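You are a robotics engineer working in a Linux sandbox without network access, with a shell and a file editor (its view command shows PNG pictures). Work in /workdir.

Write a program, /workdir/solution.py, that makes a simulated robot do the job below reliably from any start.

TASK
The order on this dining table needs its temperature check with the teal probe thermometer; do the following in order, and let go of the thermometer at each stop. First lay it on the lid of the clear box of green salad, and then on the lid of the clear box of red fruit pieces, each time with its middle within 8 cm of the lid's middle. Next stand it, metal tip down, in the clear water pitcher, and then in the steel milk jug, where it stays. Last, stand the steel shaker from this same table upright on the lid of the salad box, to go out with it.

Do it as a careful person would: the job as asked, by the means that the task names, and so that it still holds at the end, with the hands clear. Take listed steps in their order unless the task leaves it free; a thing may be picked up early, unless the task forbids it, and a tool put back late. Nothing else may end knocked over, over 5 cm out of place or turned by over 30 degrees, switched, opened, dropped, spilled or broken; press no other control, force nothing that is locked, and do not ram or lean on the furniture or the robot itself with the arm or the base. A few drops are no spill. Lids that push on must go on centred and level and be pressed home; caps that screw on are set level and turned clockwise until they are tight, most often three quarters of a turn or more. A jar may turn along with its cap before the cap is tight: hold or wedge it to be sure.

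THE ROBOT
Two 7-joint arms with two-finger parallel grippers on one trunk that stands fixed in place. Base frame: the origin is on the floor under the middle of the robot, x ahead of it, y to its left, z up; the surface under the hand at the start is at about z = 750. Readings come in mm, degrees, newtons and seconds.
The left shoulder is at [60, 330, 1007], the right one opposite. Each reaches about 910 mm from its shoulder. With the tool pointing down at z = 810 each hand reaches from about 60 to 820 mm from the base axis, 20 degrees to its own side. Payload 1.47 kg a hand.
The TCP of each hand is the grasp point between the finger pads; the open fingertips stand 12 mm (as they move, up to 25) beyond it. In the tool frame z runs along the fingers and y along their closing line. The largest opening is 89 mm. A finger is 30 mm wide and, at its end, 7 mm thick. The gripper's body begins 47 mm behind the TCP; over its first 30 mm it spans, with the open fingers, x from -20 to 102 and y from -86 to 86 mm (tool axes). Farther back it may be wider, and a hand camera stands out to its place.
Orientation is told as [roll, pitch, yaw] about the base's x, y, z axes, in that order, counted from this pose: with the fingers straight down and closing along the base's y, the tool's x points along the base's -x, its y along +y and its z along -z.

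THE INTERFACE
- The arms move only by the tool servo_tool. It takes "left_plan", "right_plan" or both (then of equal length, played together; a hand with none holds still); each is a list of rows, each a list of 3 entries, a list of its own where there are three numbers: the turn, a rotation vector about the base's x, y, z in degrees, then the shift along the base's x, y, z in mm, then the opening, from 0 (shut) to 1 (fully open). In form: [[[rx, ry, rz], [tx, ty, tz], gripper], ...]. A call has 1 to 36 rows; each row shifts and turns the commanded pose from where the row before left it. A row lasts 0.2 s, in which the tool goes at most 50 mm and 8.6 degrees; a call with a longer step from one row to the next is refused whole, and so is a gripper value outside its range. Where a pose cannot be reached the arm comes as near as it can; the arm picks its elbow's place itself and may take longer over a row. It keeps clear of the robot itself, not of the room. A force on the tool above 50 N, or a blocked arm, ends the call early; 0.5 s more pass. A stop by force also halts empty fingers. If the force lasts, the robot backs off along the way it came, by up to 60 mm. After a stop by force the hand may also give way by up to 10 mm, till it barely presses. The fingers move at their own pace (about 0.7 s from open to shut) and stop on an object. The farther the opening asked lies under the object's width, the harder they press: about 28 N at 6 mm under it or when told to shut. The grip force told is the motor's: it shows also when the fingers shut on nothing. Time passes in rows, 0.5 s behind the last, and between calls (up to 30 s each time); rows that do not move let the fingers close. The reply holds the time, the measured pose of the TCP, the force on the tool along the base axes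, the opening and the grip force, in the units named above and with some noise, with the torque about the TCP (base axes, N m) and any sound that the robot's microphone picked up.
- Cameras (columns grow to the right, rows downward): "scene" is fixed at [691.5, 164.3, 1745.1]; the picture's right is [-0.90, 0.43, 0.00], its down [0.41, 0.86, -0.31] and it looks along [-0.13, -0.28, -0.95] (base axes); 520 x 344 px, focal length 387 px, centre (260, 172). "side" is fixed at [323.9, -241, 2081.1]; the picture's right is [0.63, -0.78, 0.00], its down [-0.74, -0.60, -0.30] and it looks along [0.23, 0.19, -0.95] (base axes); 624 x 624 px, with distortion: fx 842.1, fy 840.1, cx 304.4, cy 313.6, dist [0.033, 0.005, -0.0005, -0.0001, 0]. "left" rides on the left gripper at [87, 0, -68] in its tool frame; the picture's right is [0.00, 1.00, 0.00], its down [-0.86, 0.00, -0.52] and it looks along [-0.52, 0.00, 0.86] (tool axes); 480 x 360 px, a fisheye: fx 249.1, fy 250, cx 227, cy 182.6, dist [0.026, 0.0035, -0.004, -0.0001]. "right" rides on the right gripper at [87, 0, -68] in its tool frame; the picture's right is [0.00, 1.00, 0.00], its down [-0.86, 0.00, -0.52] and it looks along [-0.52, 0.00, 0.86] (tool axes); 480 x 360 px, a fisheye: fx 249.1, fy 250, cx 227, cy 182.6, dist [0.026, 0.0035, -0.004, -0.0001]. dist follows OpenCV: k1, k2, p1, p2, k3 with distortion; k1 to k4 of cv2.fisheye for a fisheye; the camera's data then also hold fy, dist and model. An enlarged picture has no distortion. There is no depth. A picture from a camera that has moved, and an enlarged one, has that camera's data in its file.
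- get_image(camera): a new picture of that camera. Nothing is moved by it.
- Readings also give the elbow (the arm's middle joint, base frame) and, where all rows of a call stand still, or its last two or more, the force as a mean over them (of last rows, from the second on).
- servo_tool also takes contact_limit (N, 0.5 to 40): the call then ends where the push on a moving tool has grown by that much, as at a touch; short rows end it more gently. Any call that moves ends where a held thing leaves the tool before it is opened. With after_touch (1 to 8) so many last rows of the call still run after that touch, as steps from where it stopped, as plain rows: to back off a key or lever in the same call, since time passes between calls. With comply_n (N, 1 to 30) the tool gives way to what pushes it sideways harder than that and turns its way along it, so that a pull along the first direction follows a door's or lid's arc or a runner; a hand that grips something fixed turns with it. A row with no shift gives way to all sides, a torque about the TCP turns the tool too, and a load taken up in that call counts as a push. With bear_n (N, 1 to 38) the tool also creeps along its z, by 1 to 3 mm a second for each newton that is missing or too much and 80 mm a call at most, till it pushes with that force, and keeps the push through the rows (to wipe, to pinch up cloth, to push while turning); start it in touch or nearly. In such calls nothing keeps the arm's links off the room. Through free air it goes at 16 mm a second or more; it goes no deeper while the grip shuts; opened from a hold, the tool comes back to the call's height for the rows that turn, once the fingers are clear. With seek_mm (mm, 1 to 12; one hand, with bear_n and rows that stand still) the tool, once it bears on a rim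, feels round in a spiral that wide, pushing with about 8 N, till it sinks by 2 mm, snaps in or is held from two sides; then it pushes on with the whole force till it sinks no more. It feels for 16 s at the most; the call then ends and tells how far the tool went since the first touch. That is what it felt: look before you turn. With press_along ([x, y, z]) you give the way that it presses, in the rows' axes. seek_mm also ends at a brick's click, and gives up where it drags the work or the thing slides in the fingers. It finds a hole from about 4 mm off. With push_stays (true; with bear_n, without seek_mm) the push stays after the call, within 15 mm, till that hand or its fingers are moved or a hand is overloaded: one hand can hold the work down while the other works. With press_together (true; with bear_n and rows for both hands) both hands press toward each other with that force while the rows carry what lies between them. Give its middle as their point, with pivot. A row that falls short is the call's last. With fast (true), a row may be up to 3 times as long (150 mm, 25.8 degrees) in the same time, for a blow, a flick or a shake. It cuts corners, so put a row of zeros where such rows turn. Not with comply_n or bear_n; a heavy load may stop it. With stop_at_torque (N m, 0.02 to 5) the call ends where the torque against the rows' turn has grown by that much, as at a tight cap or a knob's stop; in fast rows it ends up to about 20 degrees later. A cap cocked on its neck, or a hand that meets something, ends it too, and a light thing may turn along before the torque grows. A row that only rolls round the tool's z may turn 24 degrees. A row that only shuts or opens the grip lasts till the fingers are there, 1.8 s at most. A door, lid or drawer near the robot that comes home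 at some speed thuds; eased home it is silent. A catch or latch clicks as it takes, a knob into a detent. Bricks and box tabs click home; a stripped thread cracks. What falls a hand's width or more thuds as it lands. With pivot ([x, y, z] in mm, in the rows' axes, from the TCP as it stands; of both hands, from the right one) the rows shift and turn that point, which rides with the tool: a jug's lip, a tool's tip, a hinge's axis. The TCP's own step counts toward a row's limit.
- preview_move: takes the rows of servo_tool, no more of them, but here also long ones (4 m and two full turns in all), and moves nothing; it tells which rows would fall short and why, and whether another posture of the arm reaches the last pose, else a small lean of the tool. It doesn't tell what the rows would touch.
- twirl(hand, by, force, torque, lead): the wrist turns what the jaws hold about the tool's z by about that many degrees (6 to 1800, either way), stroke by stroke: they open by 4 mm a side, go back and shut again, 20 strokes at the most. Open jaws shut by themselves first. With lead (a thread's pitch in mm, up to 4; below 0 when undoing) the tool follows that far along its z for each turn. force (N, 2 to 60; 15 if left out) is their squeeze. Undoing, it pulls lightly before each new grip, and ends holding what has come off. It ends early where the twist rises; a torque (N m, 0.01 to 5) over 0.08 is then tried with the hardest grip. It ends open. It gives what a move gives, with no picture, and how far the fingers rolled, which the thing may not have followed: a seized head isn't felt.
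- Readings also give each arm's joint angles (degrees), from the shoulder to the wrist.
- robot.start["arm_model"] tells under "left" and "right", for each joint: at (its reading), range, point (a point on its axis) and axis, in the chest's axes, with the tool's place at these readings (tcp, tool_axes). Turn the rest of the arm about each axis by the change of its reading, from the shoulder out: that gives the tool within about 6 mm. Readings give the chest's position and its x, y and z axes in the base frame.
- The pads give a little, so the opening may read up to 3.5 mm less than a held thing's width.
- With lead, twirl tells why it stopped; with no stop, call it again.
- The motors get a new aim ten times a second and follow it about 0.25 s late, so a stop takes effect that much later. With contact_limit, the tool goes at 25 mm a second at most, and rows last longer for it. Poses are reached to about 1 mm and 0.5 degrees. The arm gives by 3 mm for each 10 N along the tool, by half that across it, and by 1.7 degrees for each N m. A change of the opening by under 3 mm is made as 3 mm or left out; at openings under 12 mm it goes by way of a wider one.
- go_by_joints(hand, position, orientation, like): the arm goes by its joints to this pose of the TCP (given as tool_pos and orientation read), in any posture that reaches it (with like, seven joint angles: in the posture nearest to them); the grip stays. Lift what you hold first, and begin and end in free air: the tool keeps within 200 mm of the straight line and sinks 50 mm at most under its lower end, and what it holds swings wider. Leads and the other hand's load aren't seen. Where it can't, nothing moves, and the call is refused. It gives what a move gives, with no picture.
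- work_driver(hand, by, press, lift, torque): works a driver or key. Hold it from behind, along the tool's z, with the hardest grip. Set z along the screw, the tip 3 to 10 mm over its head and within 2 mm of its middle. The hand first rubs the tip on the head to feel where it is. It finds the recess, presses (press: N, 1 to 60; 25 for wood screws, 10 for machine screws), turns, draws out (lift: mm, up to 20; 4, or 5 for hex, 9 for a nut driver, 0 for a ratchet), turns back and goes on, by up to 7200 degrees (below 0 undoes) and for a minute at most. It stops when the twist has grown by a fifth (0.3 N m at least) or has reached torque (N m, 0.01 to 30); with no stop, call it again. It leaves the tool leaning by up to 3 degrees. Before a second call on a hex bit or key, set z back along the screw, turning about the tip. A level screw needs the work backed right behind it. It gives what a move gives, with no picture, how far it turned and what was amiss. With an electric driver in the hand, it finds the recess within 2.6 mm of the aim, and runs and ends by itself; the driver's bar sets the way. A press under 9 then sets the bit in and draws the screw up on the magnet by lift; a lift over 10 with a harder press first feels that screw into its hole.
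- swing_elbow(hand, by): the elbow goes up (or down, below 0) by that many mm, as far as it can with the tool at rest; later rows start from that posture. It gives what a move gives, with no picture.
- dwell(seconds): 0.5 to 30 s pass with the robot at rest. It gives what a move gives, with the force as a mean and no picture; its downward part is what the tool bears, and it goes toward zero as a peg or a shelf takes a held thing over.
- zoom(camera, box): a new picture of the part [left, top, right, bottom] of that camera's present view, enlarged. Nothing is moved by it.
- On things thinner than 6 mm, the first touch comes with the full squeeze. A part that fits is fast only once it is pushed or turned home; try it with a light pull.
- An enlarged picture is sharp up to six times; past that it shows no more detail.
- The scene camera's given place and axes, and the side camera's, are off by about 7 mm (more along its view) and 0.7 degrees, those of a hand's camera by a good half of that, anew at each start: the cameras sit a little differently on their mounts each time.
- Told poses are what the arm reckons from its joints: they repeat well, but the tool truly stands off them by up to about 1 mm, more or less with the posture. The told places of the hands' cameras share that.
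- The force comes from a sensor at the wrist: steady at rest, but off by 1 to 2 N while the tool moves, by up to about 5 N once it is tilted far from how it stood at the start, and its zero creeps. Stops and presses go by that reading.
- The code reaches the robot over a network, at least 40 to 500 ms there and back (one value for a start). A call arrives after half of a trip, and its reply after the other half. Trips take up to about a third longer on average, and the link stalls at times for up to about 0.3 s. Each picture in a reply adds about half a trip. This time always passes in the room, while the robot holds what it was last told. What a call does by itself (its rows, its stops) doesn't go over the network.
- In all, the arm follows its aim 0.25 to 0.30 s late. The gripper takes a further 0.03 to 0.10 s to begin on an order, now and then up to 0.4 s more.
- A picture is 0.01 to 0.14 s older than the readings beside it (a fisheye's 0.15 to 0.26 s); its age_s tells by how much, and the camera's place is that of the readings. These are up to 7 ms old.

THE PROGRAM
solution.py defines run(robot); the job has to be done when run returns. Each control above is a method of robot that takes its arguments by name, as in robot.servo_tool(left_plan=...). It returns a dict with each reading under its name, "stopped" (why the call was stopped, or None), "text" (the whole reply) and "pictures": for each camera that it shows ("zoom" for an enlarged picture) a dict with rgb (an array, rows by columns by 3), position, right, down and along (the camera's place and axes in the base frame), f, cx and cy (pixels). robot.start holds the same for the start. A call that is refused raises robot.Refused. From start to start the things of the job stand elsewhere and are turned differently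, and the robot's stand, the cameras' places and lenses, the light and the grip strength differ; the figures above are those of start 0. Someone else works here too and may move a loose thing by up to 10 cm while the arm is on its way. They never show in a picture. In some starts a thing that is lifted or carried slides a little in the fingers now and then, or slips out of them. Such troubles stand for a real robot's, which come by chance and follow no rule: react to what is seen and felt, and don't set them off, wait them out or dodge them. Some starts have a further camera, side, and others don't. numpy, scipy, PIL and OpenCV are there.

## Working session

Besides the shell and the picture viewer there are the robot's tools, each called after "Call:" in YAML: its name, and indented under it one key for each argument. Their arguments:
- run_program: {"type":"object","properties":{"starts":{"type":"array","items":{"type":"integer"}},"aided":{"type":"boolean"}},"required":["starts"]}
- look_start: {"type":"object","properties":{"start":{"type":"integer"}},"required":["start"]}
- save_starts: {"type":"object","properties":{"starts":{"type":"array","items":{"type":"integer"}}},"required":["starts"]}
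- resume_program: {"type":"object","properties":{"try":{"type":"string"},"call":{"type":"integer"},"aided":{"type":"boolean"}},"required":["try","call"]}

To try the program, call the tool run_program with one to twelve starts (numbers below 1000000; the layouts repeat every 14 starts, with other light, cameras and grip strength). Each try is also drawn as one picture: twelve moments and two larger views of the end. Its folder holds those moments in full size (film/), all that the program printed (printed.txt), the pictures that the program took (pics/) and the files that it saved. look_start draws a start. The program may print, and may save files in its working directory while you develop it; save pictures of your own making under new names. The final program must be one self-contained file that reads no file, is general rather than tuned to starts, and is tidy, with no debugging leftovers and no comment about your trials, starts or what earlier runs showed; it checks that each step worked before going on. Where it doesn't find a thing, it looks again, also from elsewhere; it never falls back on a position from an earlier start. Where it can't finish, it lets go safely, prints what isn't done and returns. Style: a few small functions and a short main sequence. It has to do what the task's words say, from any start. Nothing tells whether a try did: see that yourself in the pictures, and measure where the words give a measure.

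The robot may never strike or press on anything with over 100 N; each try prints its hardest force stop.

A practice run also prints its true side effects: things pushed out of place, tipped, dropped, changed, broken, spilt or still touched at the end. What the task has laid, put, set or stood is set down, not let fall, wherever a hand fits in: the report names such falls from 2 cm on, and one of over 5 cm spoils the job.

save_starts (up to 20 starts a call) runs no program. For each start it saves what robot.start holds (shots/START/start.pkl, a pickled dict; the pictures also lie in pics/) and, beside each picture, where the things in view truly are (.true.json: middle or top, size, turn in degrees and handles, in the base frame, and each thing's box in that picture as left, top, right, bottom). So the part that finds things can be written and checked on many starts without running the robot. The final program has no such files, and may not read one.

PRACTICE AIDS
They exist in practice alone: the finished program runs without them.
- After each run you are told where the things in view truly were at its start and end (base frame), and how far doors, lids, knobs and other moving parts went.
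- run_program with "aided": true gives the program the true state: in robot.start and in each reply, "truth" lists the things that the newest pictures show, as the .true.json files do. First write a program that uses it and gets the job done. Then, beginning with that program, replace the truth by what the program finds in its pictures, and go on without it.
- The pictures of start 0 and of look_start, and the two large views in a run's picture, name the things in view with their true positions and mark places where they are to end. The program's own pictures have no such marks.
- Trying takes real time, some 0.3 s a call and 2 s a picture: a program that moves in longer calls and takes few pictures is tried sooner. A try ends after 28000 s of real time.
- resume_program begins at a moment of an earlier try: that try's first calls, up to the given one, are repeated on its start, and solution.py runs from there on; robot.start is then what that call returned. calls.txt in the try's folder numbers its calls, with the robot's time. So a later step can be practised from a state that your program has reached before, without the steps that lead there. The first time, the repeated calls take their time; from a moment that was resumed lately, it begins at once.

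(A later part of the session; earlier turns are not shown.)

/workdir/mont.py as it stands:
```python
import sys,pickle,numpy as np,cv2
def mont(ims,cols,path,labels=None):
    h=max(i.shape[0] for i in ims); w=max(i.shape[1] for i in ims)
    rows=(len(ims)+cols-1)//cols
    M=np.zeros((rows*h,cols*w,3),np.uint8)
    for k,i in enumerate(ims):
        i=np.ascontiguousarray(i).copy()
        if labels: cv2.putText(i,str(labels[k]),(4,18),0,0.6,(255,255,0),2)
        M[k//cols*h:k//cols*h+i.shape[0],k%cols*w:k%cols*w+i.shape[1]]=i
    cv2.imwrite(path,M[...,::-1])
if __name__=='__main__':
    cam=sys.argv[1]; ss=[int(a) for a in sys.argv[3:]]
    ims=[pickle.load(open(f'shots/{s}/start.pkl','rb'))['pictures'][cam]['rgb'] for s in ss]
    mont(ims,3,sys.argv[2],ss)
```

View /workdir/v/a.png

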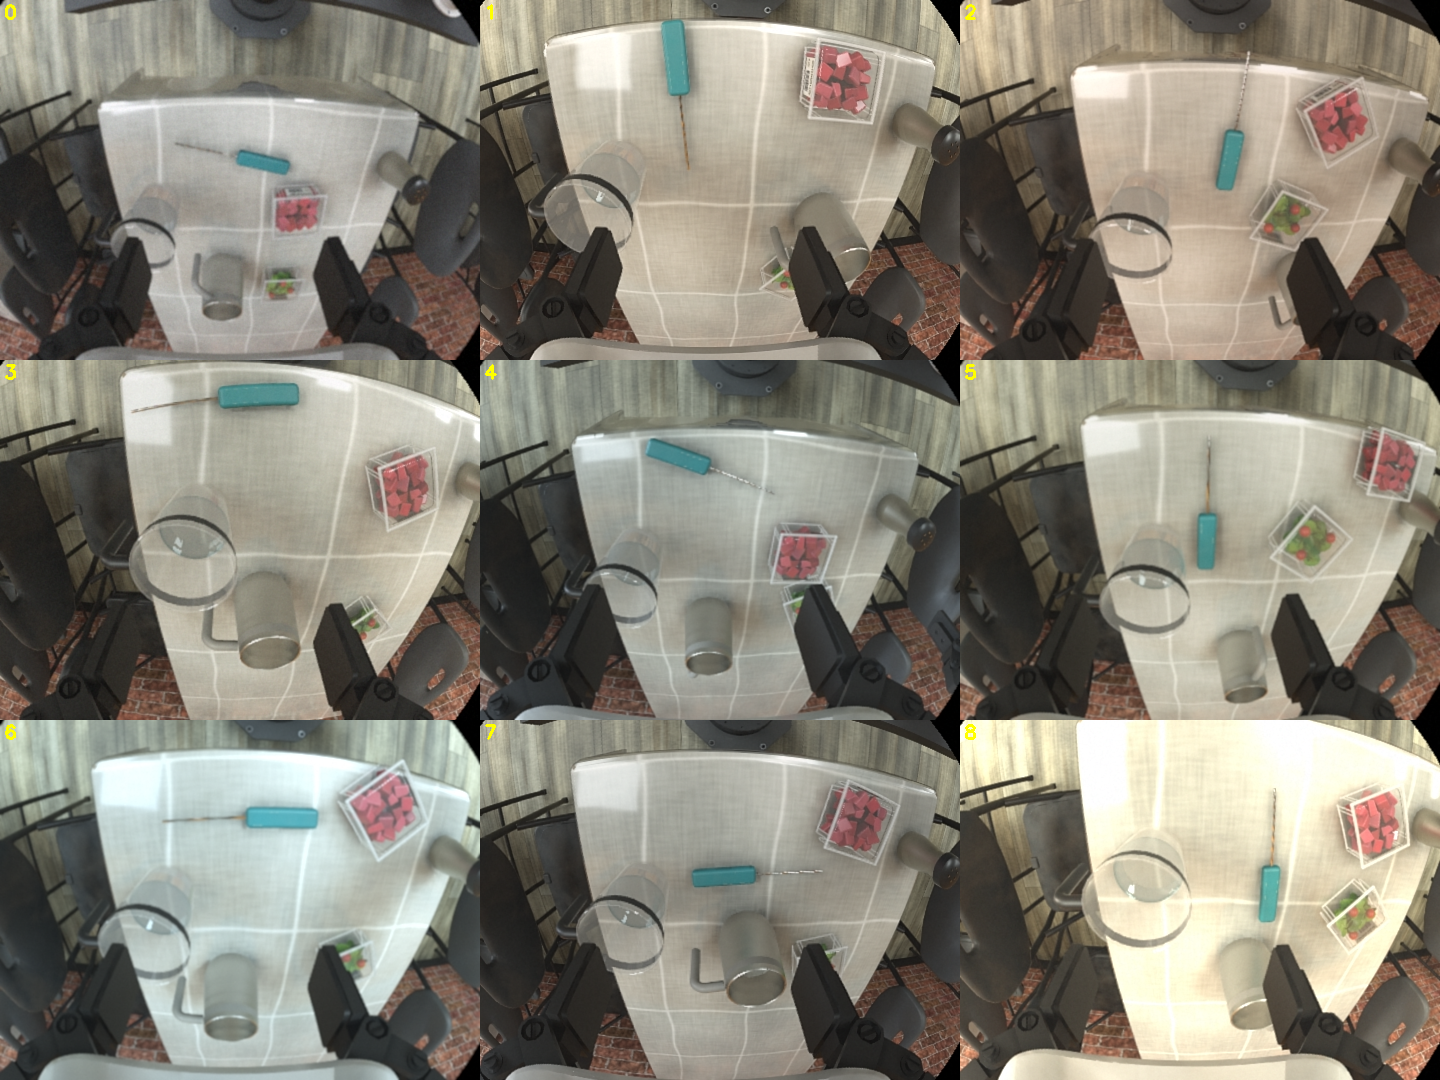

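```bash
cd /workdir; cat > solution.py <<'E'
import numpy as np, time, pickle
from scipy.spatial.transform import Rotation as Ro
def proj(p,X):
    d=np.array(X)-p['position']; return p['cx']+p['f']*(d@p['right'])/(d@p['along']), p['cy']+p['f']*(d@p['down'])/(d@p['along'])
def run(robot):
    s=robot.start
    print([m for m in dir(robot) if not m.startswith('_')])
    print(s['truth'])
    r=robot.preview_move(right_plan=[[[0,0,-140],[0,0,0],1.0],[[0,0,0],[300,100,-200],1.0],[[0,0,0],[200,0,0],1.0]])
    print({k:v for k,v in r.items() if k!='pictures'})
    r=robot.preview_move(right_plan=[[[0,0,100],[0,0,0],1.0]])
    print({k:v for k,v in r.items() if k!='pictures'})
    r=robot.preview_move(right_plan=[[[0,0,-100],[0,0,0],1.0]])
    print({k:v for k,v in r.items() if k!='pictures'})
    r=robot.servo_tool(left_plan=[[[0,0,7],[-5,12,0],1.0]]*20, right_plan=[[[0,0,-7],[-5,-12,0],1.0]]*20)
    print({k:v for k,v in r.items() if k!='pictures'}, list(r['pictures']))
    r=robot.get_image(camera='scene')
    p=r['pictures']['scene']
    for t in r['truth']:
        u,v=proj(p,t['centre'])
        z=robot.zoom(camera='scene',box=[int(u-60),int(v-45),int(u+60),int(v+45)])
        print(t['name'],{k:(v.shape if k=='rgb' else v) for k,v in z['pictures']['zoom'].items()}, z.get('clock'))
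    z=robot.zoom(camera='scene',box=[0,0,520,344])
    print({k:(v.shape if k=='rgb' else v) for k,v in z['pictures']['zoom'].items()}, z['text'])
    z=robot.zoom(camera='right',box=[100,50,400,300])
    print({k:(v.shape if k=='rgb' else v) for k,v in z['pictures']['zoom'].items()}, z['text'])
    z=robot.zoom(camera='right',box=[0,0,480,360])
    print({k:(v.shape if k=='rgb' else v) for k,v in z['pictures']['zoom'].items()}, z['text'])
E
```

```text
(no output)
```

Call:
run_program:
  starts: [3]
  aided: true

```text
start 3: the program crashed; ended at 5 s after 8 calls; force stops 0; side effects: none; picture: runs/002_start3/film.png
truly, at the start (base frame, mm): probe thermometer middle [315.0, -222.0, 760.0], turned 95.0 degrees; salad box middle [748.0, 107.0, 780.0], turned 48.0 degrees; fruit box middle [417.0, 84.0, 780.0], turned 115.0 degrees; water pitcher top [490.0, -250.0, 754.0], turned -100.0 degrees; oregano shaker middle [390.0, 280.0, 815.0], turned 0.0 degrees; water pitcher middle [490.0, -279.0, 830.0], turned 0.0 degrees; milk jug middle [657.0, -163.0, 825.0], turned -1.0 degrees
truly, at the end (base frame, mm): probe thermometer middle [315.0, -222.0, 760.0], turned 95.0 degrees; salad box middle [748.0, 107.0, 780.0], turned 48.0 degrees; fruit box middle [417.0, 84.0, 780.0], turned 115.0 degrees; water pitcher top [490.0, -250.0, 754.0], turned -100.0 degrees; oregano shaker middle [390.0, 280.0, 815.0], turned 0.0 degrees; water pitcher middle [490.0, -279.0, 830.0], turned 0.0 degrees
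.01], 'right_width': 88.8, 'right_gripper_force': 0.1, 'right_joint angles': [21.6, -47.7, -29.4, 135.6, -21.5, 88.4, -38.5], 'right_elbow': [-103.0, -423.0, 1238.3], "left joints allow a turn about the tool's z of": [230.0, -350.0], "right joints allow a turn about the tool's z of": [330.0, -200.0], 'chest position': [0.0, 0.1, 1007.1], 'chest axes': [[1.0, 0.0, 0.0], [0.0, 1.0, -0.0001], [0.0, 0.0001, 1.0]], 'truth': [{'name': 'probe thermometer', 'centre': [315.0, -222.0, 760.0], 'size': [235.0, 32.0, 20.0], 'yaw': 95.0, 'tilt': 0, 'foot_top_z': [750.0, 770.0], 'handles': [[308.0, -155.0, 760.0]]}, {'name': 'salad box', 'centre': [748.0, 107.0, 780.0], 'size': [106.0, 106.0, 60.0], 'yaw': 48.0, 'tilt': 0, 'foot_top_z': [750.0, 810.0]}, {'name': 'fruit box', 'centre': [417.0, 84.0, 780.0], 'size': [106.0, 106.0, 60.0], 'yaw': 115.0, 'tilt': 0, 'foot_top_z': [750.0, 810.0]}, {'name': 'water pitcher', 'top': [490.0, -250.0, 754.0], 'size': [70.0, 70.0], 'yaw': -100.0}, {'name': 'oregano shaker', 'centre': [390.0, 280.0, 815.0], 'size': [74.0, 74.0, 130.0], 'yaw': 0.0, 'tilt': 0, 'foot_top_z': [750.0, 880.0]}, {'name': 'water pitcher', 'centre': [490.0, -279.0, 830.0], 'size': [120.0, 174.0, 160.0], 'yaw': 0.0, 'tilt': 0, 'foot_top_z': [750.0, 910.0], 'handles': [[490.0, -355.0, 838.0]]}]} []
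probe thermometer {'position': array([ 532. ,  238.3, 1805.3]), 'right': array([-0.959 ,  0.2835,  0.    ]), 'down': array([ 0.2719,  0.92  , -0.2821]), 'along': array([-0.08  , -0.2706, -0.9594]), 'f': 1523.0, 'cx': 156.8, 'cy': 424.3, 'age_s': 0.118, 'rgb': (344, 520, 3)} None
salad box {'position': array([ 532. ,  238.3, 1805.3]), 'right': array([-0.959 ,  0.2835,  0.    ]), 'down': array([ 0.2719,  0.92  , -0.2821]), 'along': array([-0.08  , -0.2706, -0.9594]), 'f': 1523.0, 'cx': 634.6, 'cy': -172.0, 'age_s': 0.064, 'rgb': (344, 520, 3)} None
fruit box {'position': array([ 532. ,  238.3, 1805.3]), 'right': array([-0.959 ,  0.2835,  0.    ]), 'down': array([ 0.2719,  0.92  , -0.2821]), 'along': array([-0.08  , -0.2706, -0.9594]), 'f': 1523.0, 'cx': 164.4, 'cy': 3.8, 'age_s': 0.097, 'rgb': (344, 520, 3)} None
Traceback (most recent call last):
  File "solution.py", line 20, in run
    u,v=proj(p,t['centre'])
               ~^^^^^^^^^^
KeyError: 'centre'
```

```bash
cd /workdir; ls runs/002_start3 runs/002_start3/pics; cat runs/002_start3/calls.txt; sed -e "s/'truth'.*//" runs/002_start3/printed.txt | cut -c1-2500 | head -8
```

```text
runs/002_start3:
calls.txt
film
film.png
pics
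printed.txt
solution.py

runs/002_start3/pics:
000_left.json
000_left.png
000_right.json
000_right.png
000_scene.json
000_scene.png
000_side.json
000_side.png
005_scene.json
005_scene.png
006_zoom.json
006_zoom.png
007_zoom.json
007_zoom.png
008_zoom.json
008_zoom.png
1 0.1 s preview_move
2 0.1 s preview_move
3 0.2 s preview_move
4 5.0 s servo_tool
5 5.0 s get_image
6 5.1 s zoom
7 5.2 s zoom
8 5.3 s zoom
['Refused', 'start']
[{'name': 'probe thermometer', 'centre': [315.0, -222.0, 760.0], 'size': [235.0, 32.0, 20.0], 'yaw': 95.0, 'tilt': 0, 'foot_top_z': [750.0, 770.0], 'handles': [[308.0, -155.0, 760.0]]}, {'name': 'salad box', 'centre': [748.0, 107.0, 780.0], 'size': [106.0, 106.0, 60.0], 'yaw': 48.0, 'tilt': 0, 'foot_top_z': [750.0, 810.0]}, {'name': 'fruit box', 'centre': [417.0, 84.0, 780.0], 'size': [106.0, 106.0, 60.0], 'yaw': 115.0, 'tilt': 0, 'foot_top_z': [750.0, 810.0]}, {'name': 'water pitcher', 'top': [490.0, -250.0, 754.0], 'size': [70.0, 70.0], 'yaw': -100.0}, {'name': 'oregano shaker', 'centre': [390.0, 280.0, 815.0], 'size': [74.0, 74.0, 130.0], 'yaw': 0.0, 'tilt': 0, 'foot_top_z': [750.0, 880.0]}, {'name': 'water pitcher', 'centre': [490.0, -279.0, 830.0], 'size': [120.0, 174.0, 160.0], 'yaw': 0.0, 'tilt': 0, 'foot_top_z': [750.0, 910.0], 'handles': [[490.0, -355.0, 838.0]]}, {'name': 'milk jug', 'centre': [657.0, -163.0, 825.0], 'size': [112.0, 167.0, 150.0], 'yaw': -1.0, 'tilt': 0, 'foot_top_z': [750.0, 900.0], 'handles': [[656.0, -235.0, 832.0]]}]
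{'stopped': None, 'text': 'right hand would fall short: row 3 (row 3: the arm is stretched; short by 176.0 mm and 0.0 degrees; no clear posture reaches the last pose from here)', 'right hand would fall short': 'row 3 (row 3: the arm is stretched; short by 176.0 mm and 0.0 degrees; no clear posture reaches the last pose from here)', 
{'stopped': None, 'text': "right hand would fall short: row 1 (row 1: the arm would meet the robot's body; short by 0.0 mm and 13.0 degrees; another posture of the arm reaches the last pose)", 'right hand would fall short': "row 1 (row 1: the arm would meet the robot's body; short by 0.0 mm and 13.0 degrees; another posture of the arm reaches the last pose)", 
{'stopped': None, 'text': 'every row is in reach', 'every row is in reach': '', 
{'stopped': None, 'text': "clock: 5.0\nleft_tool_pos: [249.7, 415.9, 1113.5]\nleft_orientation: [0.0, 0.4, 140.2]\nleft_contact_force: [0.0, 1.0, -0.2]\nleft_ft_torque: [-0.12, 0.0, 0.01]\nleft_width: 88.8\nleft_gripper_force: 0.1\nleft_joint angles: [5.9, -54.2, -14.7, 131.9, -11.8, 100.9, -45.0]\nleft_elbow: [-146.0, 363.9, 1218.9]\nright_tool_pos: [317.3, -440.5, 1053.3]\nright_orientation: [0.1, -0.2, -140.0]\nright_contact_force: [0.3, -0.1, -0.1]\nright_ft_torque: [0.02, 0.02, -0.01]\nright_width: 88.8\nright_gripper_force: 0.1\nright_joint angles: [21.6, -47.7, -29.4, 135.6, -21.5, 88.4, -38.5]\nright_elbow: [-103.0, -423.0, 1238.3]\nleft joints allow a turn about the tool's z of: [230.0, -350.0]\nright joints allow a turn about the tool's z of: [330.0, -200.0]\nchest position: [0.0, 0.1, 1007.1]\nchest axes: [[1.0, 0.0, 0.0], [0.0, 1.0, -0.0001], [0.0, 0.0001, 1.0]]", 'clock': 5.0, 'left_tool_pos': [249.7, 415.9, 1113.5], 'left_orientation': [0.0, 0.4, 140.2], 'left_contact_force': [0.0, 1.0, -0.2],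 'left_ft_torque': [-0.12, 0.0, 0.01], 'left_width': 88.8, 'left_gripper_force': 0.1, 'left_joint angles': [5.9, -54.2, -14.7, 131.9, -11.8, 100.9, -45.0], 'left_elbow': [-146.0, 363.9, 1218.9], 'right_tool_pos': [317.3, -440.5, 1053.3], 'right_orientation': [0.1, -0.2, -140.0], 'right_contact_force': [0.3, -0.1, -0.1], 'right_ft_torque': [0.02, 0.02, -0.01], 'right_width': 88.8, 'right_gripper_force': 0.1, 'right_joint angles': [21.6, -47.7, -29.4, 135.6, -21.5, 88.4, -38.5], 'right_elbow': [-103.0, -423.0, 1238.3], "left joints allow a turn about the tool's z of": [230.0, -350.0], "right joints allow a turn about the tool's z of": [330.0, -200.0], 'chest position': [0.0, 0.1, 1007.1], 'chest axes': [[1.0, 0.0, 0.0], [0.0, 1.0, -0.0001], [0.0, 0.0001, 1.0]], 
probe thermometer {'position': array([ 532. ,  238.3, 1805.3]), 'right': array([-0.959 ,  0.2835,  0.    ]), 'down': array([ 0.2719,  0.92  , -0.2821]), 'along': array([-0.08  , -0.2706, -0.9594]), 'f': 1523.0, 'cx': 156.8, 'cy': 424.3, 'age_s': 0.118, 'rgb': (344, 520, 3)} None
salad box {'position': array([ 532. ,  238.3, 1805.3]), 'right': array([-0.959 ,  0.2835,  0.    ]), 'down': array([ 0.2719,  0.92  , -0.2821]), 'along': array([-0.08  , -0.2706, -0.9594]), 'f': 1523.0, 'cx': 634.6, 'cy': -172.0, 'age_s': 0.064, 'rgb': (344, 520, 3)} None
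```

```bash
cd /workdir; cat > solution.py <<'E'
import numpy as np, time, pickle
from scipy.spatial.transform import Rotation as Ro
R0=np.diag([-1.,1,-1])
def pose(r,h): return np.array(r[h+'_tool_pos']), Ro.from_euler('xyz',r[h+'_orientation'],degrees=True).as_matrix()@R0
def aim(psi,th):
    return Ro.from_euler('z',psi,degrees=True).as_matrix()@Ro.from_euler('y',-th,degrees=True).as_matrix()@np.diag([1.,-1,-1])
def go(robot,r,h,p,R,g=1.0):
    p0,Ra=pose(r,h); rv=Ro.from_matrix(R@Ra.T).as_rotvec(degrees=True); d=np.array(p)-p0
    n=int(max(np.linalg.norm(rv)/8,np.linalg.norm(d)/45))+1
    r=robot.servo_tool(**{h+'_plan':[[list(rv/n),list(d/n),g]]*n})
    print(h,r['stopped'],r[h+'_tool_pos'],r[h+'_orientation'],r[h+'_joint angles'],r[h+'_elbow'],r[h+'_width'])
    return r
def proj(p,X):
    d=np.array(X)-p['position']; return p['cx']+p['f']*(d@p['right'])/(d@p['along']), p['cy']+p['f']*(d@p['down'])/(d@p['along'])
def run(robot):
    r=robot.servo_tool(left_plan=[[[0,0,7],[-5,12,0],1.0]]*20, right_plan=[[[0,0,-7],[-5,-12,0],1.0]]*20)
    def z(cam,box):
        q=robot.zoom(camera=cam,box=box)['pictures']['zoom']
        print({k:(v.shape if k=='rgb' else v) for k,v in q.items()})
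    z('scene',[0,0,520,344]); z('right',[100,50,400,300]); z('right',[0,0,480,360])
    # pitcher, jug from the side with right cam
    r=go(robot,r,'right',[380,-330,1000],aim(35,50)); robot.get_image(camera='right')
    r=go(robot,r,'right',[450,-300,1000],aim(35,35)); robot.get_image(camera='right')
    r=go(robot,r,'right',[600,-170,1000],aim(20,35)); robot.get_image(camera='right')
    r=go(robot,r,'right',[520,0,1000],aim(-20,70)); robot.get_image(camera='right')
    r=go(robot,r,'right',[330,100,950],aim(70,75)); robot.get_image(camera='right')
    r=go(robot,r,'right',[400,-100,1100],aim(0,0)); robot.get_image(camera='right')
    r=go(robot,r,'left',[400,250,1130],aim(-90,90)); 
    for g in (1.0,0.6,0.36):
        r=go(robot,r,'right',[400,-100,1100],aim(90,0),g); r=robot.dwell(seconds=1); print(r['right_width']); robot.get_image(camera='left')
    r=go(robot,r,'right',[400,-100,1100],aim(0,0),0.36); robot.get_image(camera='left'); robot.get_image(camera='right')
    r=go(robot,r,'right',[400,-100,1100],aim(0,0),1.0); robot.get_image(camera='left'); robot.get_image(camera='scene')
E
```

```text
(no output)
```

Call:
run_program:
  starts: [3]

```text
start 3: the program ran to its end; ended at 40 s after 32 calls; force stops 0; side effects: none; picture: runs/003_start3/film.png
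truly, at the start (base frame, mm): probe thermometer middle [315.0, -222.0, 760.0], turned 95.0 degrees; salad box middle [748.0, 107.0, 780.0], turned 48.0 degrees; fruit box middle [417.0, 84.0, 780.0], turned 115.0 degrees; water pitcher top [490.0, -250.0, 754.0], turned -100.0 degrees; oregano shaker middle [390.0, 280.0, 815.0], turned 0.0 degrees; water pitcher middle [490.0, -279.0, 830.0], turned 0.0 degrees; milk jug middle [657.0, -163.0, 825.0], turned -1.0 degrees
truly, at the end (base frame, mm): probe thermometer middle [315.0, -222.0, 760.0], turned 95.0 degrees; salad box middle [748.0, 107.0, 780.0], turned 48.0 degrees; fruit box middle [417.0, 84.0, 780.0], turned 115.0 degrees; oregano shaker middle [390.0, 280.0, 815.0], turned 0.0 degrees; water pitcher middle [490.0, -279.0, 830.0], turned 0.0 degrees; milk jug middle [657.0, -163.0, 825.0], turned -1.0 degrees
{'position': array([ 532. ,  238.3, 1805.3]), 'right': array([-0.959 ,  0.2835,  0.    ]), 'down': array([ 0.2719,  0.92  , -0.2821]), 'along': array([-0.08  , -0.2706, -0.9594]), 'f': 398.5, 'cx': 260.0, 'cy': 172.0, 'age_s': 0.116, 'rgb': (344, 520, 3)}
{'position': array([ 382.9, -385.9, 1121.3]), 'right': array([ 0.6419, -0.7668, -0.0011]), 'down': array([-0.6575, -0.5511,  0.5138]), 'along': array([-0.3947, -0.3291, -0.8579]), 'f': 313.3, 'cx': 192.2, 'cy': 254.9, 'age_s': 0.192, 'rgb': (480, 480, 3)}
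{'position': array([ 382.8, -385.9, 1121.3]), 'right': array([ 0.6421, -0.7666, -0.001 ]), 'down': array([-0.6573, -0.5512,  0.5138]), 'along': array([-0.3945, -0.3293, -0.8578]), 'f': 111.9, 'cx': 239.8, 'cy': 239.8, 'age_s': 0.181, 'rgb': (480, 480, 3)}
right None [380.5, -330.3, 999.9] [0.0, 49.7, -145.0] [19.9, -73.4, -45.3, 172.5, -15.7, 34.2, -37.6] [-182.1, -457.1, 1126.0] 88.8
right None [449.6, -299.1, 999.6] [0.2, 35.0, -144.8] [35.8, -44.9, -38.5, 155.5, -12.4, 32.5, -27.0] [-65.0, -459.8, 1244.1] 88.8
right None [600.7, -170.0, 1000.0] [-0.1, 34.8, -160.1] [49.3, -3.0, -32.9, 129.1, 2.2, 18.6, -5.8] [100.2, -326.8, 1302.0] 88.8
right None [519.8, -0.1, 1000.3] [-0.4, 70.3, 159.4] [53.2, 10.7, 2.9, 119.1, -83.2, 67.5, 126.1] [121.1, -244.0, 1285.0] 88.8
right None [329.9, 98.9, 950.1] [0.5, 74.9, -109.3] [-45.3, 71.9, 89.1, 145.1, -166.7, 27.2, 94.0] [293.0, -490.8, 1096.9] 88.8
right None [401.2, -100.3, 1100.1] [0.1, 0.1, 179.9] [-67.3, 32.5, 122.0, 107.0, -27.3, 91.5, 58.6] [153.1, -436.8, 1268.9] 88.8
left None [401.4, 250.4, 1131.0] [-163.4, 89.8, -73.9] [62.2, -62.6, -70.8, 139.4, 36.1, 67.1, -100.2] [-14.1, 575.9, 1157.0] 88.8
right None [398.9, -99.9, 1099.4] [0.2, -0.3, -90.1] [-50.3, 50.3, 121.5, 105.3, -42.5, 102.9, -17.7] [226.9, -461.0, 1215.2] 88.8
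88.8
right None [399.9, -100.2, 1100.4] [-0.3, -0.1, -90.1] [-50.1, 50.3, 121.2, 104.7, -42.2, 103.1, -18.0] [227.9, -461.0, 1215.0] 52.8
52.8
right None [400.0, -99.6, 1099.4] [0.3, 0.2, -89.6] [-50.5, 50.7, 121.7, 105.5, -42.7, 102.5, -18.2] [227.9, -463.1, 1213.9] 32.0
32.0
right None [400.4, -100.1, 1099.2] [0.0, 0.1, 179.7] [-68.7, 31.7, 122.6, 107.4, -26.3, 90.8, 58.0] [148.0, -435.0, 1271.0] 32.0
right None [399.6, -99.7, 1100.6] [-0.1, 0.1, -179.6] [-68.6, 31.8, 122.7, 107.3, -26.4, 91.0, 57.6] [149.1, -435.1, 1270.9] 88.8
```

```bash
cd /workdir; ls runs/003_start3/pics/*.png; cat > mp.py <<'E'
import sys,cv2
from mont import mont
out,cols,scale=sys.argv[1],int(sys.argv[2]),float(sys.argv[3])
fs=sys.argv[4:]
mont([cv2.resize(cv2.imread(f)[...,::-1],None,fx=scale,fy=scale,interpolation=cv2.INTER_CUBIC if scale>1 else cv2.INTER_AREA) for f in fs],cols,out,[f.split('/')[-1][:-4] for f in fs])
E
python3 mp.py v/a.png 3 1 $(ls runs/003_start3/pics/0[0-3]*_{right,left}.png | grep -v 000_ | sort)
```

```text
runs/003_start3/pics/000_left.png
runs/003_start3/pics/000_right.png
runs/003_start3/pics/000_scene.png
runs/003_start3/pics/000_side.png
runs/003_start3/pics/002_zoom.png
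runs/003_start3/pics/003_zoom.png
runs/003_start3/pics/004_zoom.png
runs/003_start3/pics/007_right.png
runs/003_start3/pics/009_right.png
runs/003_start3/pics/011_right.png
runs/003_start3/pics/014_right.png
runs/003_start3/pics/016_right.png
runs/003_start3/pics/019_right.png
runs/003_start3/pics/024_left.png
runs/003_start3/pics/027_left.png
runs/003_start3/pics/031_left.png
runs/003_start3/pics/033_left.png
runs/003_start3/pics/034_right.png
runs/003_start3/pics/037_left.png
runs/003_start3/pics/038_scene.png
```

View /workdir/v/a.png

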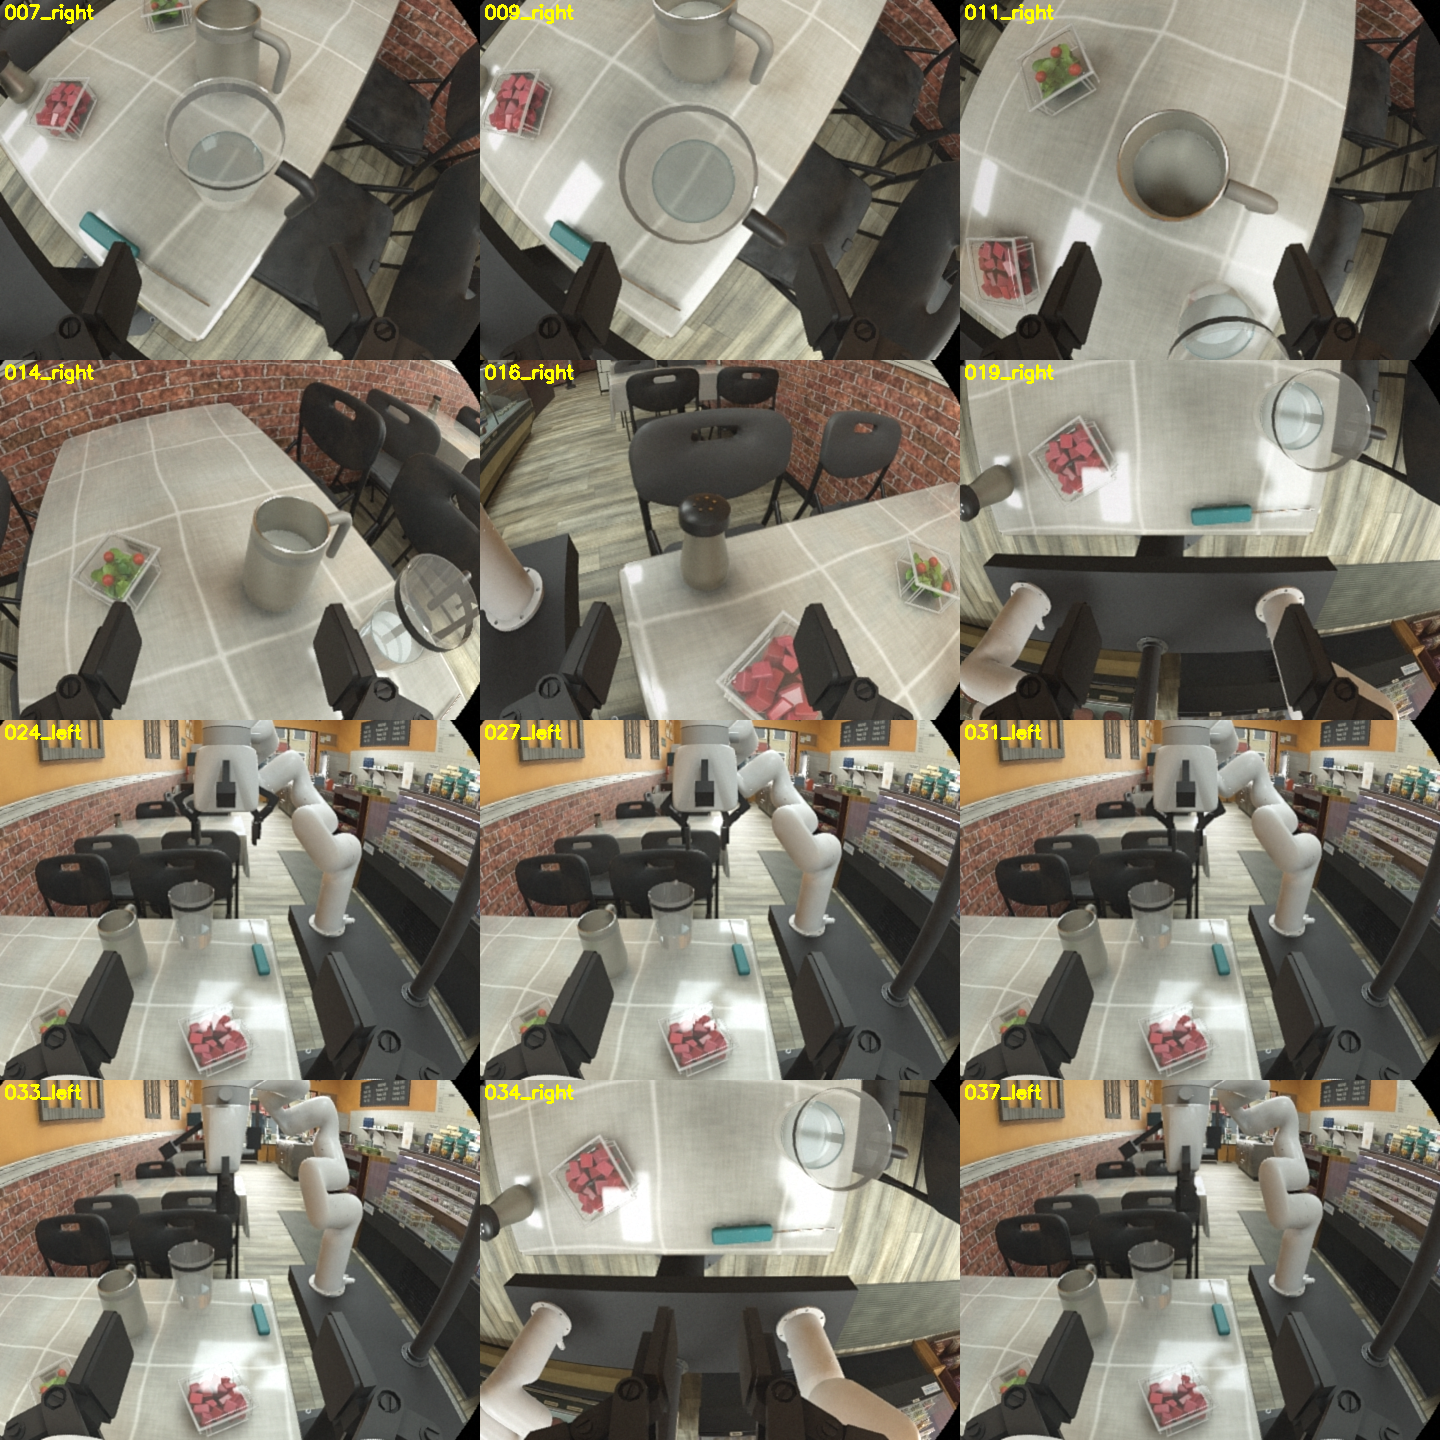

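```bash
cd /workdir; cat > geo.py <<'E'
import numpy as np, json, cv2
def load(path):
    p=json.load(open(path[:-4]+'.json'))
    p={k:(np.array(v) if isinstance(v,list) else v) for k,v in p.items()}
    p['rgb']=cv2.imread(path)[...,::-1].copy(); return p
def project(p,X):
    d=np.asarray(X,float)-p['position']
    x,y,z=d@p['right'],d@p['down'],d@p['along']
    if p.get('model')=='fisheye':
        r=np.hypot(x,y)+1e-9; t=np.arctan2(r,z); k=p['dist']
        s=t*(1+k[0]*t**2+k[1]*t**4+k[2]*t**6+k[3]*t**8)/r
        a,b=x*s,y*s
    else:
        a,b=x/z,y/z
        if 'dist' in p:
            k1,k2,p1,p2,k3=p['dist']; r2=a*a+b*b; s=1+k1*r2+k2*r2**2+k3*r2**3
            a,b=a*s+2*p1*a*b+p2*(r2+2*a*a),b*s+p1*(r2+2*b*b)+2*p2*a*b
    return np.stack([p['cx']+p['f']*a,p['cy']+p.get('fy',p['f'])*b],-1)
def plane(p,o,u,v,ur,vr,s):
    U,V=np.meshgrid(np.arange(ur[0],ur[1],1/s),np.arange(vr[1],vr[0],-1/s))
    X=np.array(o)+U[...,None]*np.array(u)+V[...,None]*np.array(v)
    m=project(p,X).astype(np.float32)
    return cv2.remap(p['rgb'],m[...,0],m[...,1],cv2.INTER_CUBIC)
def grid(im,ur,vr,s,step=20):
    im=im.copy(); o=im.copy()
    for u in range(-400,400,step):
        if ur[0]<=u<ur[1]:
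            x=int((u-ur[0])*s); cv2.line(o,(x,0),(x,im.shape[0]),(0,255,255),1); cv2.putText(im,str(u),(x+2,im.shape[0]-4),0,0.4,(255,255,0),1);cv2.putText(o,str(u),(x+2,im.shape[0]-4),0,0.4,(255,255,0),1)
    for v in range(-400,400,step):
        if vr[0]<v<=vr[1]:
            y=int((vr[1]-v)*s); cv2.line(o,(0,y),(im.shape[1],y),(0,255,255),1); cv2.putText(im,str(v),(2,y-2),0,0.4,(255,255,0),1);cv2.putText(o,str(v),(2,y-2),0,0.4,(255,255,0),1)
    return cv2.addWeighted(im,0.65,o,0.35,0)
E
cat > solution.py <<'E'
import numpy as np, time, pickle
from scipy.spatial.transform import Rotation as Ro
R0=np.diag([-1.,1,-1])
def pose(r,h): return np.array(r[h+'_tool_pos']), Ro.from_euler('xyz',r[h+'_orientation'],degrees=True).as_matrix()@R0
def aim(psi,th):
    return Ro.from_euler('z',psi,degrees=True).as_matrix()@Ro.from_euler('y',-th,degrees=True).as_matrix()@np.diag([1.,-1,-1])
def go(robot,r,h,p,R,g=1.0):
    p0,Ra=pose(r,h); rv=Ro.from_matrix(R@Ra.T).as_rotvec(degrees=True); d=np.array(p)-p0
    n=int(max(np.linalg.norm(rv)/8,np.linalg.norm(d)/45))+1
    r=robot.servo_tool(**{h+'_plan':[[list(rv/n),list(d/n),g]]*n})
    print(h,r['stopped'],r[h+'_tool_pos'],r[h+'_orientation'],r[h+'_joint angles'],r[h+'_elbow'],r[h+'_width'])
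    return r
def project(p,X):
    d=np.asarray(X,float)-p['position']
    x,y,z=d@p['right'],d@p['down'],d@p['along']
    r=np.hypot(x,y)+1e-9; t=np.arctan2(r,z); k=p['dist']
    s=t*(1+k[0]*t**2+k[1]*t**4+k[2]*t**6+k[3]*t**8)/r
    return p['cx']+p['f']*x*s,p['cy']+p['f']*y*s
def run(robot):
    r=robot.servo_tool(left_plan=[[[0,0,7],[-5,12,0],1.0]]*20, right_plan=[[[0,0,-7],[-5,-12,0],1.0]]*20)
    def z(cam,X,w):
        p=robot.get_image(camera=cam)['pictures'][cam]
        u,v=project(p,X)
        robot.zoom(camera=cam,box=[int(max(0,u-w)),int(max(0,v-w)),int(min(480,u+w)),int(min(360,v+w))])
    r=go(robot,r,'right',[350,-100,1100],aim(90,0),1.0)
    r=go(robot,r,'left',[350,280,1090],aim(-90,90)); 
    for psi,g in ((90,1.0),(90,0.56),(90,0.36),(0,0.36),(0,1.0)):
        r=go(robot,r,'right',[350,-100,1100],aim(psi,0),g); r=robot.dwell(seconds=1); print(r['right_tool_pos'],r['right_width']); z('left',[350,-100,1190],90)
    r=go(robot,r,'right',[300,-450,1100],aim(0,0),1.0)
    r=go(robot,r,'left',[560,200,1000],aim(-90,90)); 
    r=go(robot,r,'left',[560,120,870],aim(-90,90)); 
    z('left',[490,-250,830],70); z('left',[657,-135,825],80); 
    r=go(robot,r,'left',[560,200,1000],aim(-90,90)); 
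    r=go(robot,r,'left',[300,450,1100],aim(-40,0)); 
    r=go(robot,r,'right',[450,-100,1050],aim(60,60),1.0)
    r=go(robot,r,'right',[500,0,900],aim(90,80),1.0)
    z('right',[390,280,815],60); z('right',[417,84,780],100)
    r=go(robot,r,'right',[450,-100,1050],aim(60,60),1.0)
    r=go(robot,r,'right',[300,-190,950],aim(0,20),1.0)
    z('right',[315,-222,760],130)
E
```

```text
(no output)
```

Call:
run_program:
  starts: [3]

```text
start 3: the program ran to its end; ended at 49 s after 42 calls; force stops 1, the hardest at 110 N; side effects: none; picture: runs/004_start3/film.png
truly, at the start (base frame, mm): probe thermometer middle [315.0, -222.0, 760.0], turned 95.0 degrees; salad box middle [748.0, 107.0, 780.0], turned 48.0 degrees; fruit box middle [417.0, 84.0, 780.0], turned 115.0 degrees; water pitcher top [490.0, -250.0, 754.0], turned -100.0 degrees; oregano shaker middle [390.0, 280.0, 815.0], turned 0.0 degrees; water pitcher middle [490.0, -279.0, 830.0], turned 0.0 degrees; milk jug middle [657.0, -163.0, 825.0], turned -1.0 degrees
truly, at the end (base frame, mm): probe thermometer middle [315.0, -222.0, 760.0], turned 95.0 degrees; salad box middle [748.0, 107.0, 780.0], turned 48.0 degrees; fruit box middle [417.0, 84.0, 780.0], turned 115.0 degrees; water pitcher top [495.0, -248.0, 754.0], turned -100.0 degrees; milk jug top [658.0, -134.0, 754.0], turned -121.0 degrees; oregano shaker middle [390.0, 280.0, 815.0], turned 0.0 degrees; water pitcher middle [495.0, -277.0, 830.0], turned 0.0 degrees; milk jug middle [657.0, -163.0, 825.0], turned -1.0 degrees
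right None [351.0, -100.0, 1100.4] [0.1, -0.5, -89.8] [49.6, -20.5, -8.7, 115.2, -3.5, 85.3, -48.5] [31.0, -375.8, 1299.8] 88.8
left None [349.9, 280.9, 1090.2] [-169.7, 89.6, -80.0] [51.1, -71.1, -74.4, 147.1, 26.1, 71.3, -98.3] [-71.9, 574.0, 1115.0] 88.8
right None [350.0, -99.5, 1100.3] [-0.2, 0.3, -89.9] [49.5, -20.9, -9.0, 115.6, -2.9, 85.0, -48.7] [29.9, -378.0, 1299.0] 88.8
[350.1, -99.7, 1100.2] 88.8
right None [350.0, -99.6, 1100.3] [0.2, -0.4, -90.0] [49.5, -20.7, -8.6, 115.4, -3.4, 85.2, -48.3] [30.0, -377.0, 1299.0] 50.0
[350.0, -99.6, 1100.2] 50.0
right None [349.7, -101.1, 1099.1] [-0.2, 0.3, -90.0] [49.5, -21.1, -9.0, 115.9, -2.9, 84.9, -48.7] [28.9, -378.8, 1298.9] 32.0
[349.8, -101.1, 1099.3] 32.0
right None [349.4, -98.9, 1101.0] [0.0, -0.1, 179.8] [36.0, -20.4, 2.0, 115.3, 0.8, 85.3, 38.0] [15.9, -359.8, 1300.0] 32.0
[349.7, -99.3, 1101.0] 32.0
right None [349.5, -100.2, 1100.0] [0.0, -0.1, -180.0] [36.0, -20.6, 1.9, 115.7, 0.7, 85.0, 37.7] [15.0, -360.0, 1299.9] 88.8
[349.5, -100.2, 1100.0] 88.8
right None [300.3, -449.9, 1100.0] [-0.1, -0.1, 180.0] [24.4, -49.8, -29.0, 128.0, -21.9, 97.6, 1.8] [-106.1, -434.0, 1230.8] 88.8
left None [559.6, 201.4, 1000.6] [-101.6, 90.0, -11.8] [103.0, -72.6, -97.0, 116.9, 23.1, 54.1, -107.4] [174.0, 593.0, 1089.0] 88.8
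left None [560.8, 119.2, 869.6] [-51.8, 89.9, 38.2] [116.2, -83.4, -108.4, 116.3, 20.5, 42.0, -119.7] [234.2, 570.8, 1024.0] 88.8
left None [559.5, 199.5, 999.2] [-74.1, 90.0, 16.0] [103.1, -72.4, -97.1, 117.4, 23.5, 53.5, -107.8] [174.2, 592.0, 1089.0] 88.8
left None [300.0, 449.8, 1100.8] [0.0, 0.1, 140.4] [14.0, -46.2, -24.0, 128.5, -17.1, 94.9, -44.2] [-108.0, 394.1, 1243.9] 88.8
right None [450.3, -100.4, 1050.1] [-0.3, 60.0, -120.5] [78.6, -49.6, -57.7, 156.7, -14.0, 5.0, -32.8] [63.1, -540.1, 1218.1] 88.8
right stopped in row 5 (right hand): the force on the tool passed its limit at 110 N (the readings are from after the stop); the commanded pose is now the measured one [485.4, -25.4, 939.0] [-2.8, 74.8, -100.1] [115.8, -79.9, -97.8, 141.7, -23.4, 6.2, -67.1] [233.1, -568.0, 1051.0] 88.8
right None [451.0, -99.4, 1051.8] [-0.1, 60.1, -120.1] [78.9, -49.6, -57.6, 156.4, -13.4, 5.1, -33.5] [64.0, -539.0, 1218.0] 88.8
right None [300.0, -190.6, 950.6] [0.1, 20.1, 179.9] [29.1, -56.2, 9.4, 167.1, -4.8, 52.4, 38.0] [-132.0, -427.1, 1213.1] 88.8
```

```bash
cd /workdir; ls runs/004_start3/pics/*zoom.png; cat > m1.py <<'E'
from geo import *; from mont import mont; import glob
fs=sorted(glob.glob('runs/004_start3/pics/*zoom.png'))
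ims=[]
for f in fs[:5]:
    p=load(f); ur,vr=(-120,130),(-40,260)
    ims.append(grid(plane(p,[350,-100,1100],[1,0,0],[0,0,1],ur,vr,2),ur,vr,2))
mont(ims,3,'v/a.png')
ims=[]
for f,c in zip(fs[5:8],[[490,-250,750],[658,-134,750],[390,280,750]]):
    p=load(f); ur,vr=(-100,100),(-20,200); d=np.array(c)-p['position']; u=np.cross(d,[0,0,1]); u/=np.linalg.norm(u)
    print(p['position'])
    ims.append(grid(plane(p,c,u,[0,0,1],ur,vr,3),ur,vr,3))
ims.append(load(fs[8])['rgb'])
p=load(fs[9]); ur,vr=(-130,130),(-60,60); a=np.radians(95)
ims.append(grid(plane(p,[315,-222,760],[np.cos(a),np.sin(a),0],[-np.sin(a),np.cos(a),0],ur,vr,2.3),ur,vr,2.3))
mont(ims,3,'v/b.png')
E
python3 m1.py
```

```text
runs/004_start3/pics/009_zoom.png
runs/004_start3/pics/013_zoom.png
runs/004_start3/pics/018_zoom.png
runs/004_start3/pics/022_zoom.png
runs/004_start3/pics/027_zoom.png
runs/004_start3/pics/033_zoom.png
runs/004_start3/pics/035_zoom.png
runs/004_start3/pics/043_zoom.png
runs/004_start3/pics/045_zoom.png
runs/004_start3/pics/050_zoom.png
[561.3 187.1 956.2]
[561.3 187.1 956.2]
[ 482.6  -69.  1039.6]
```

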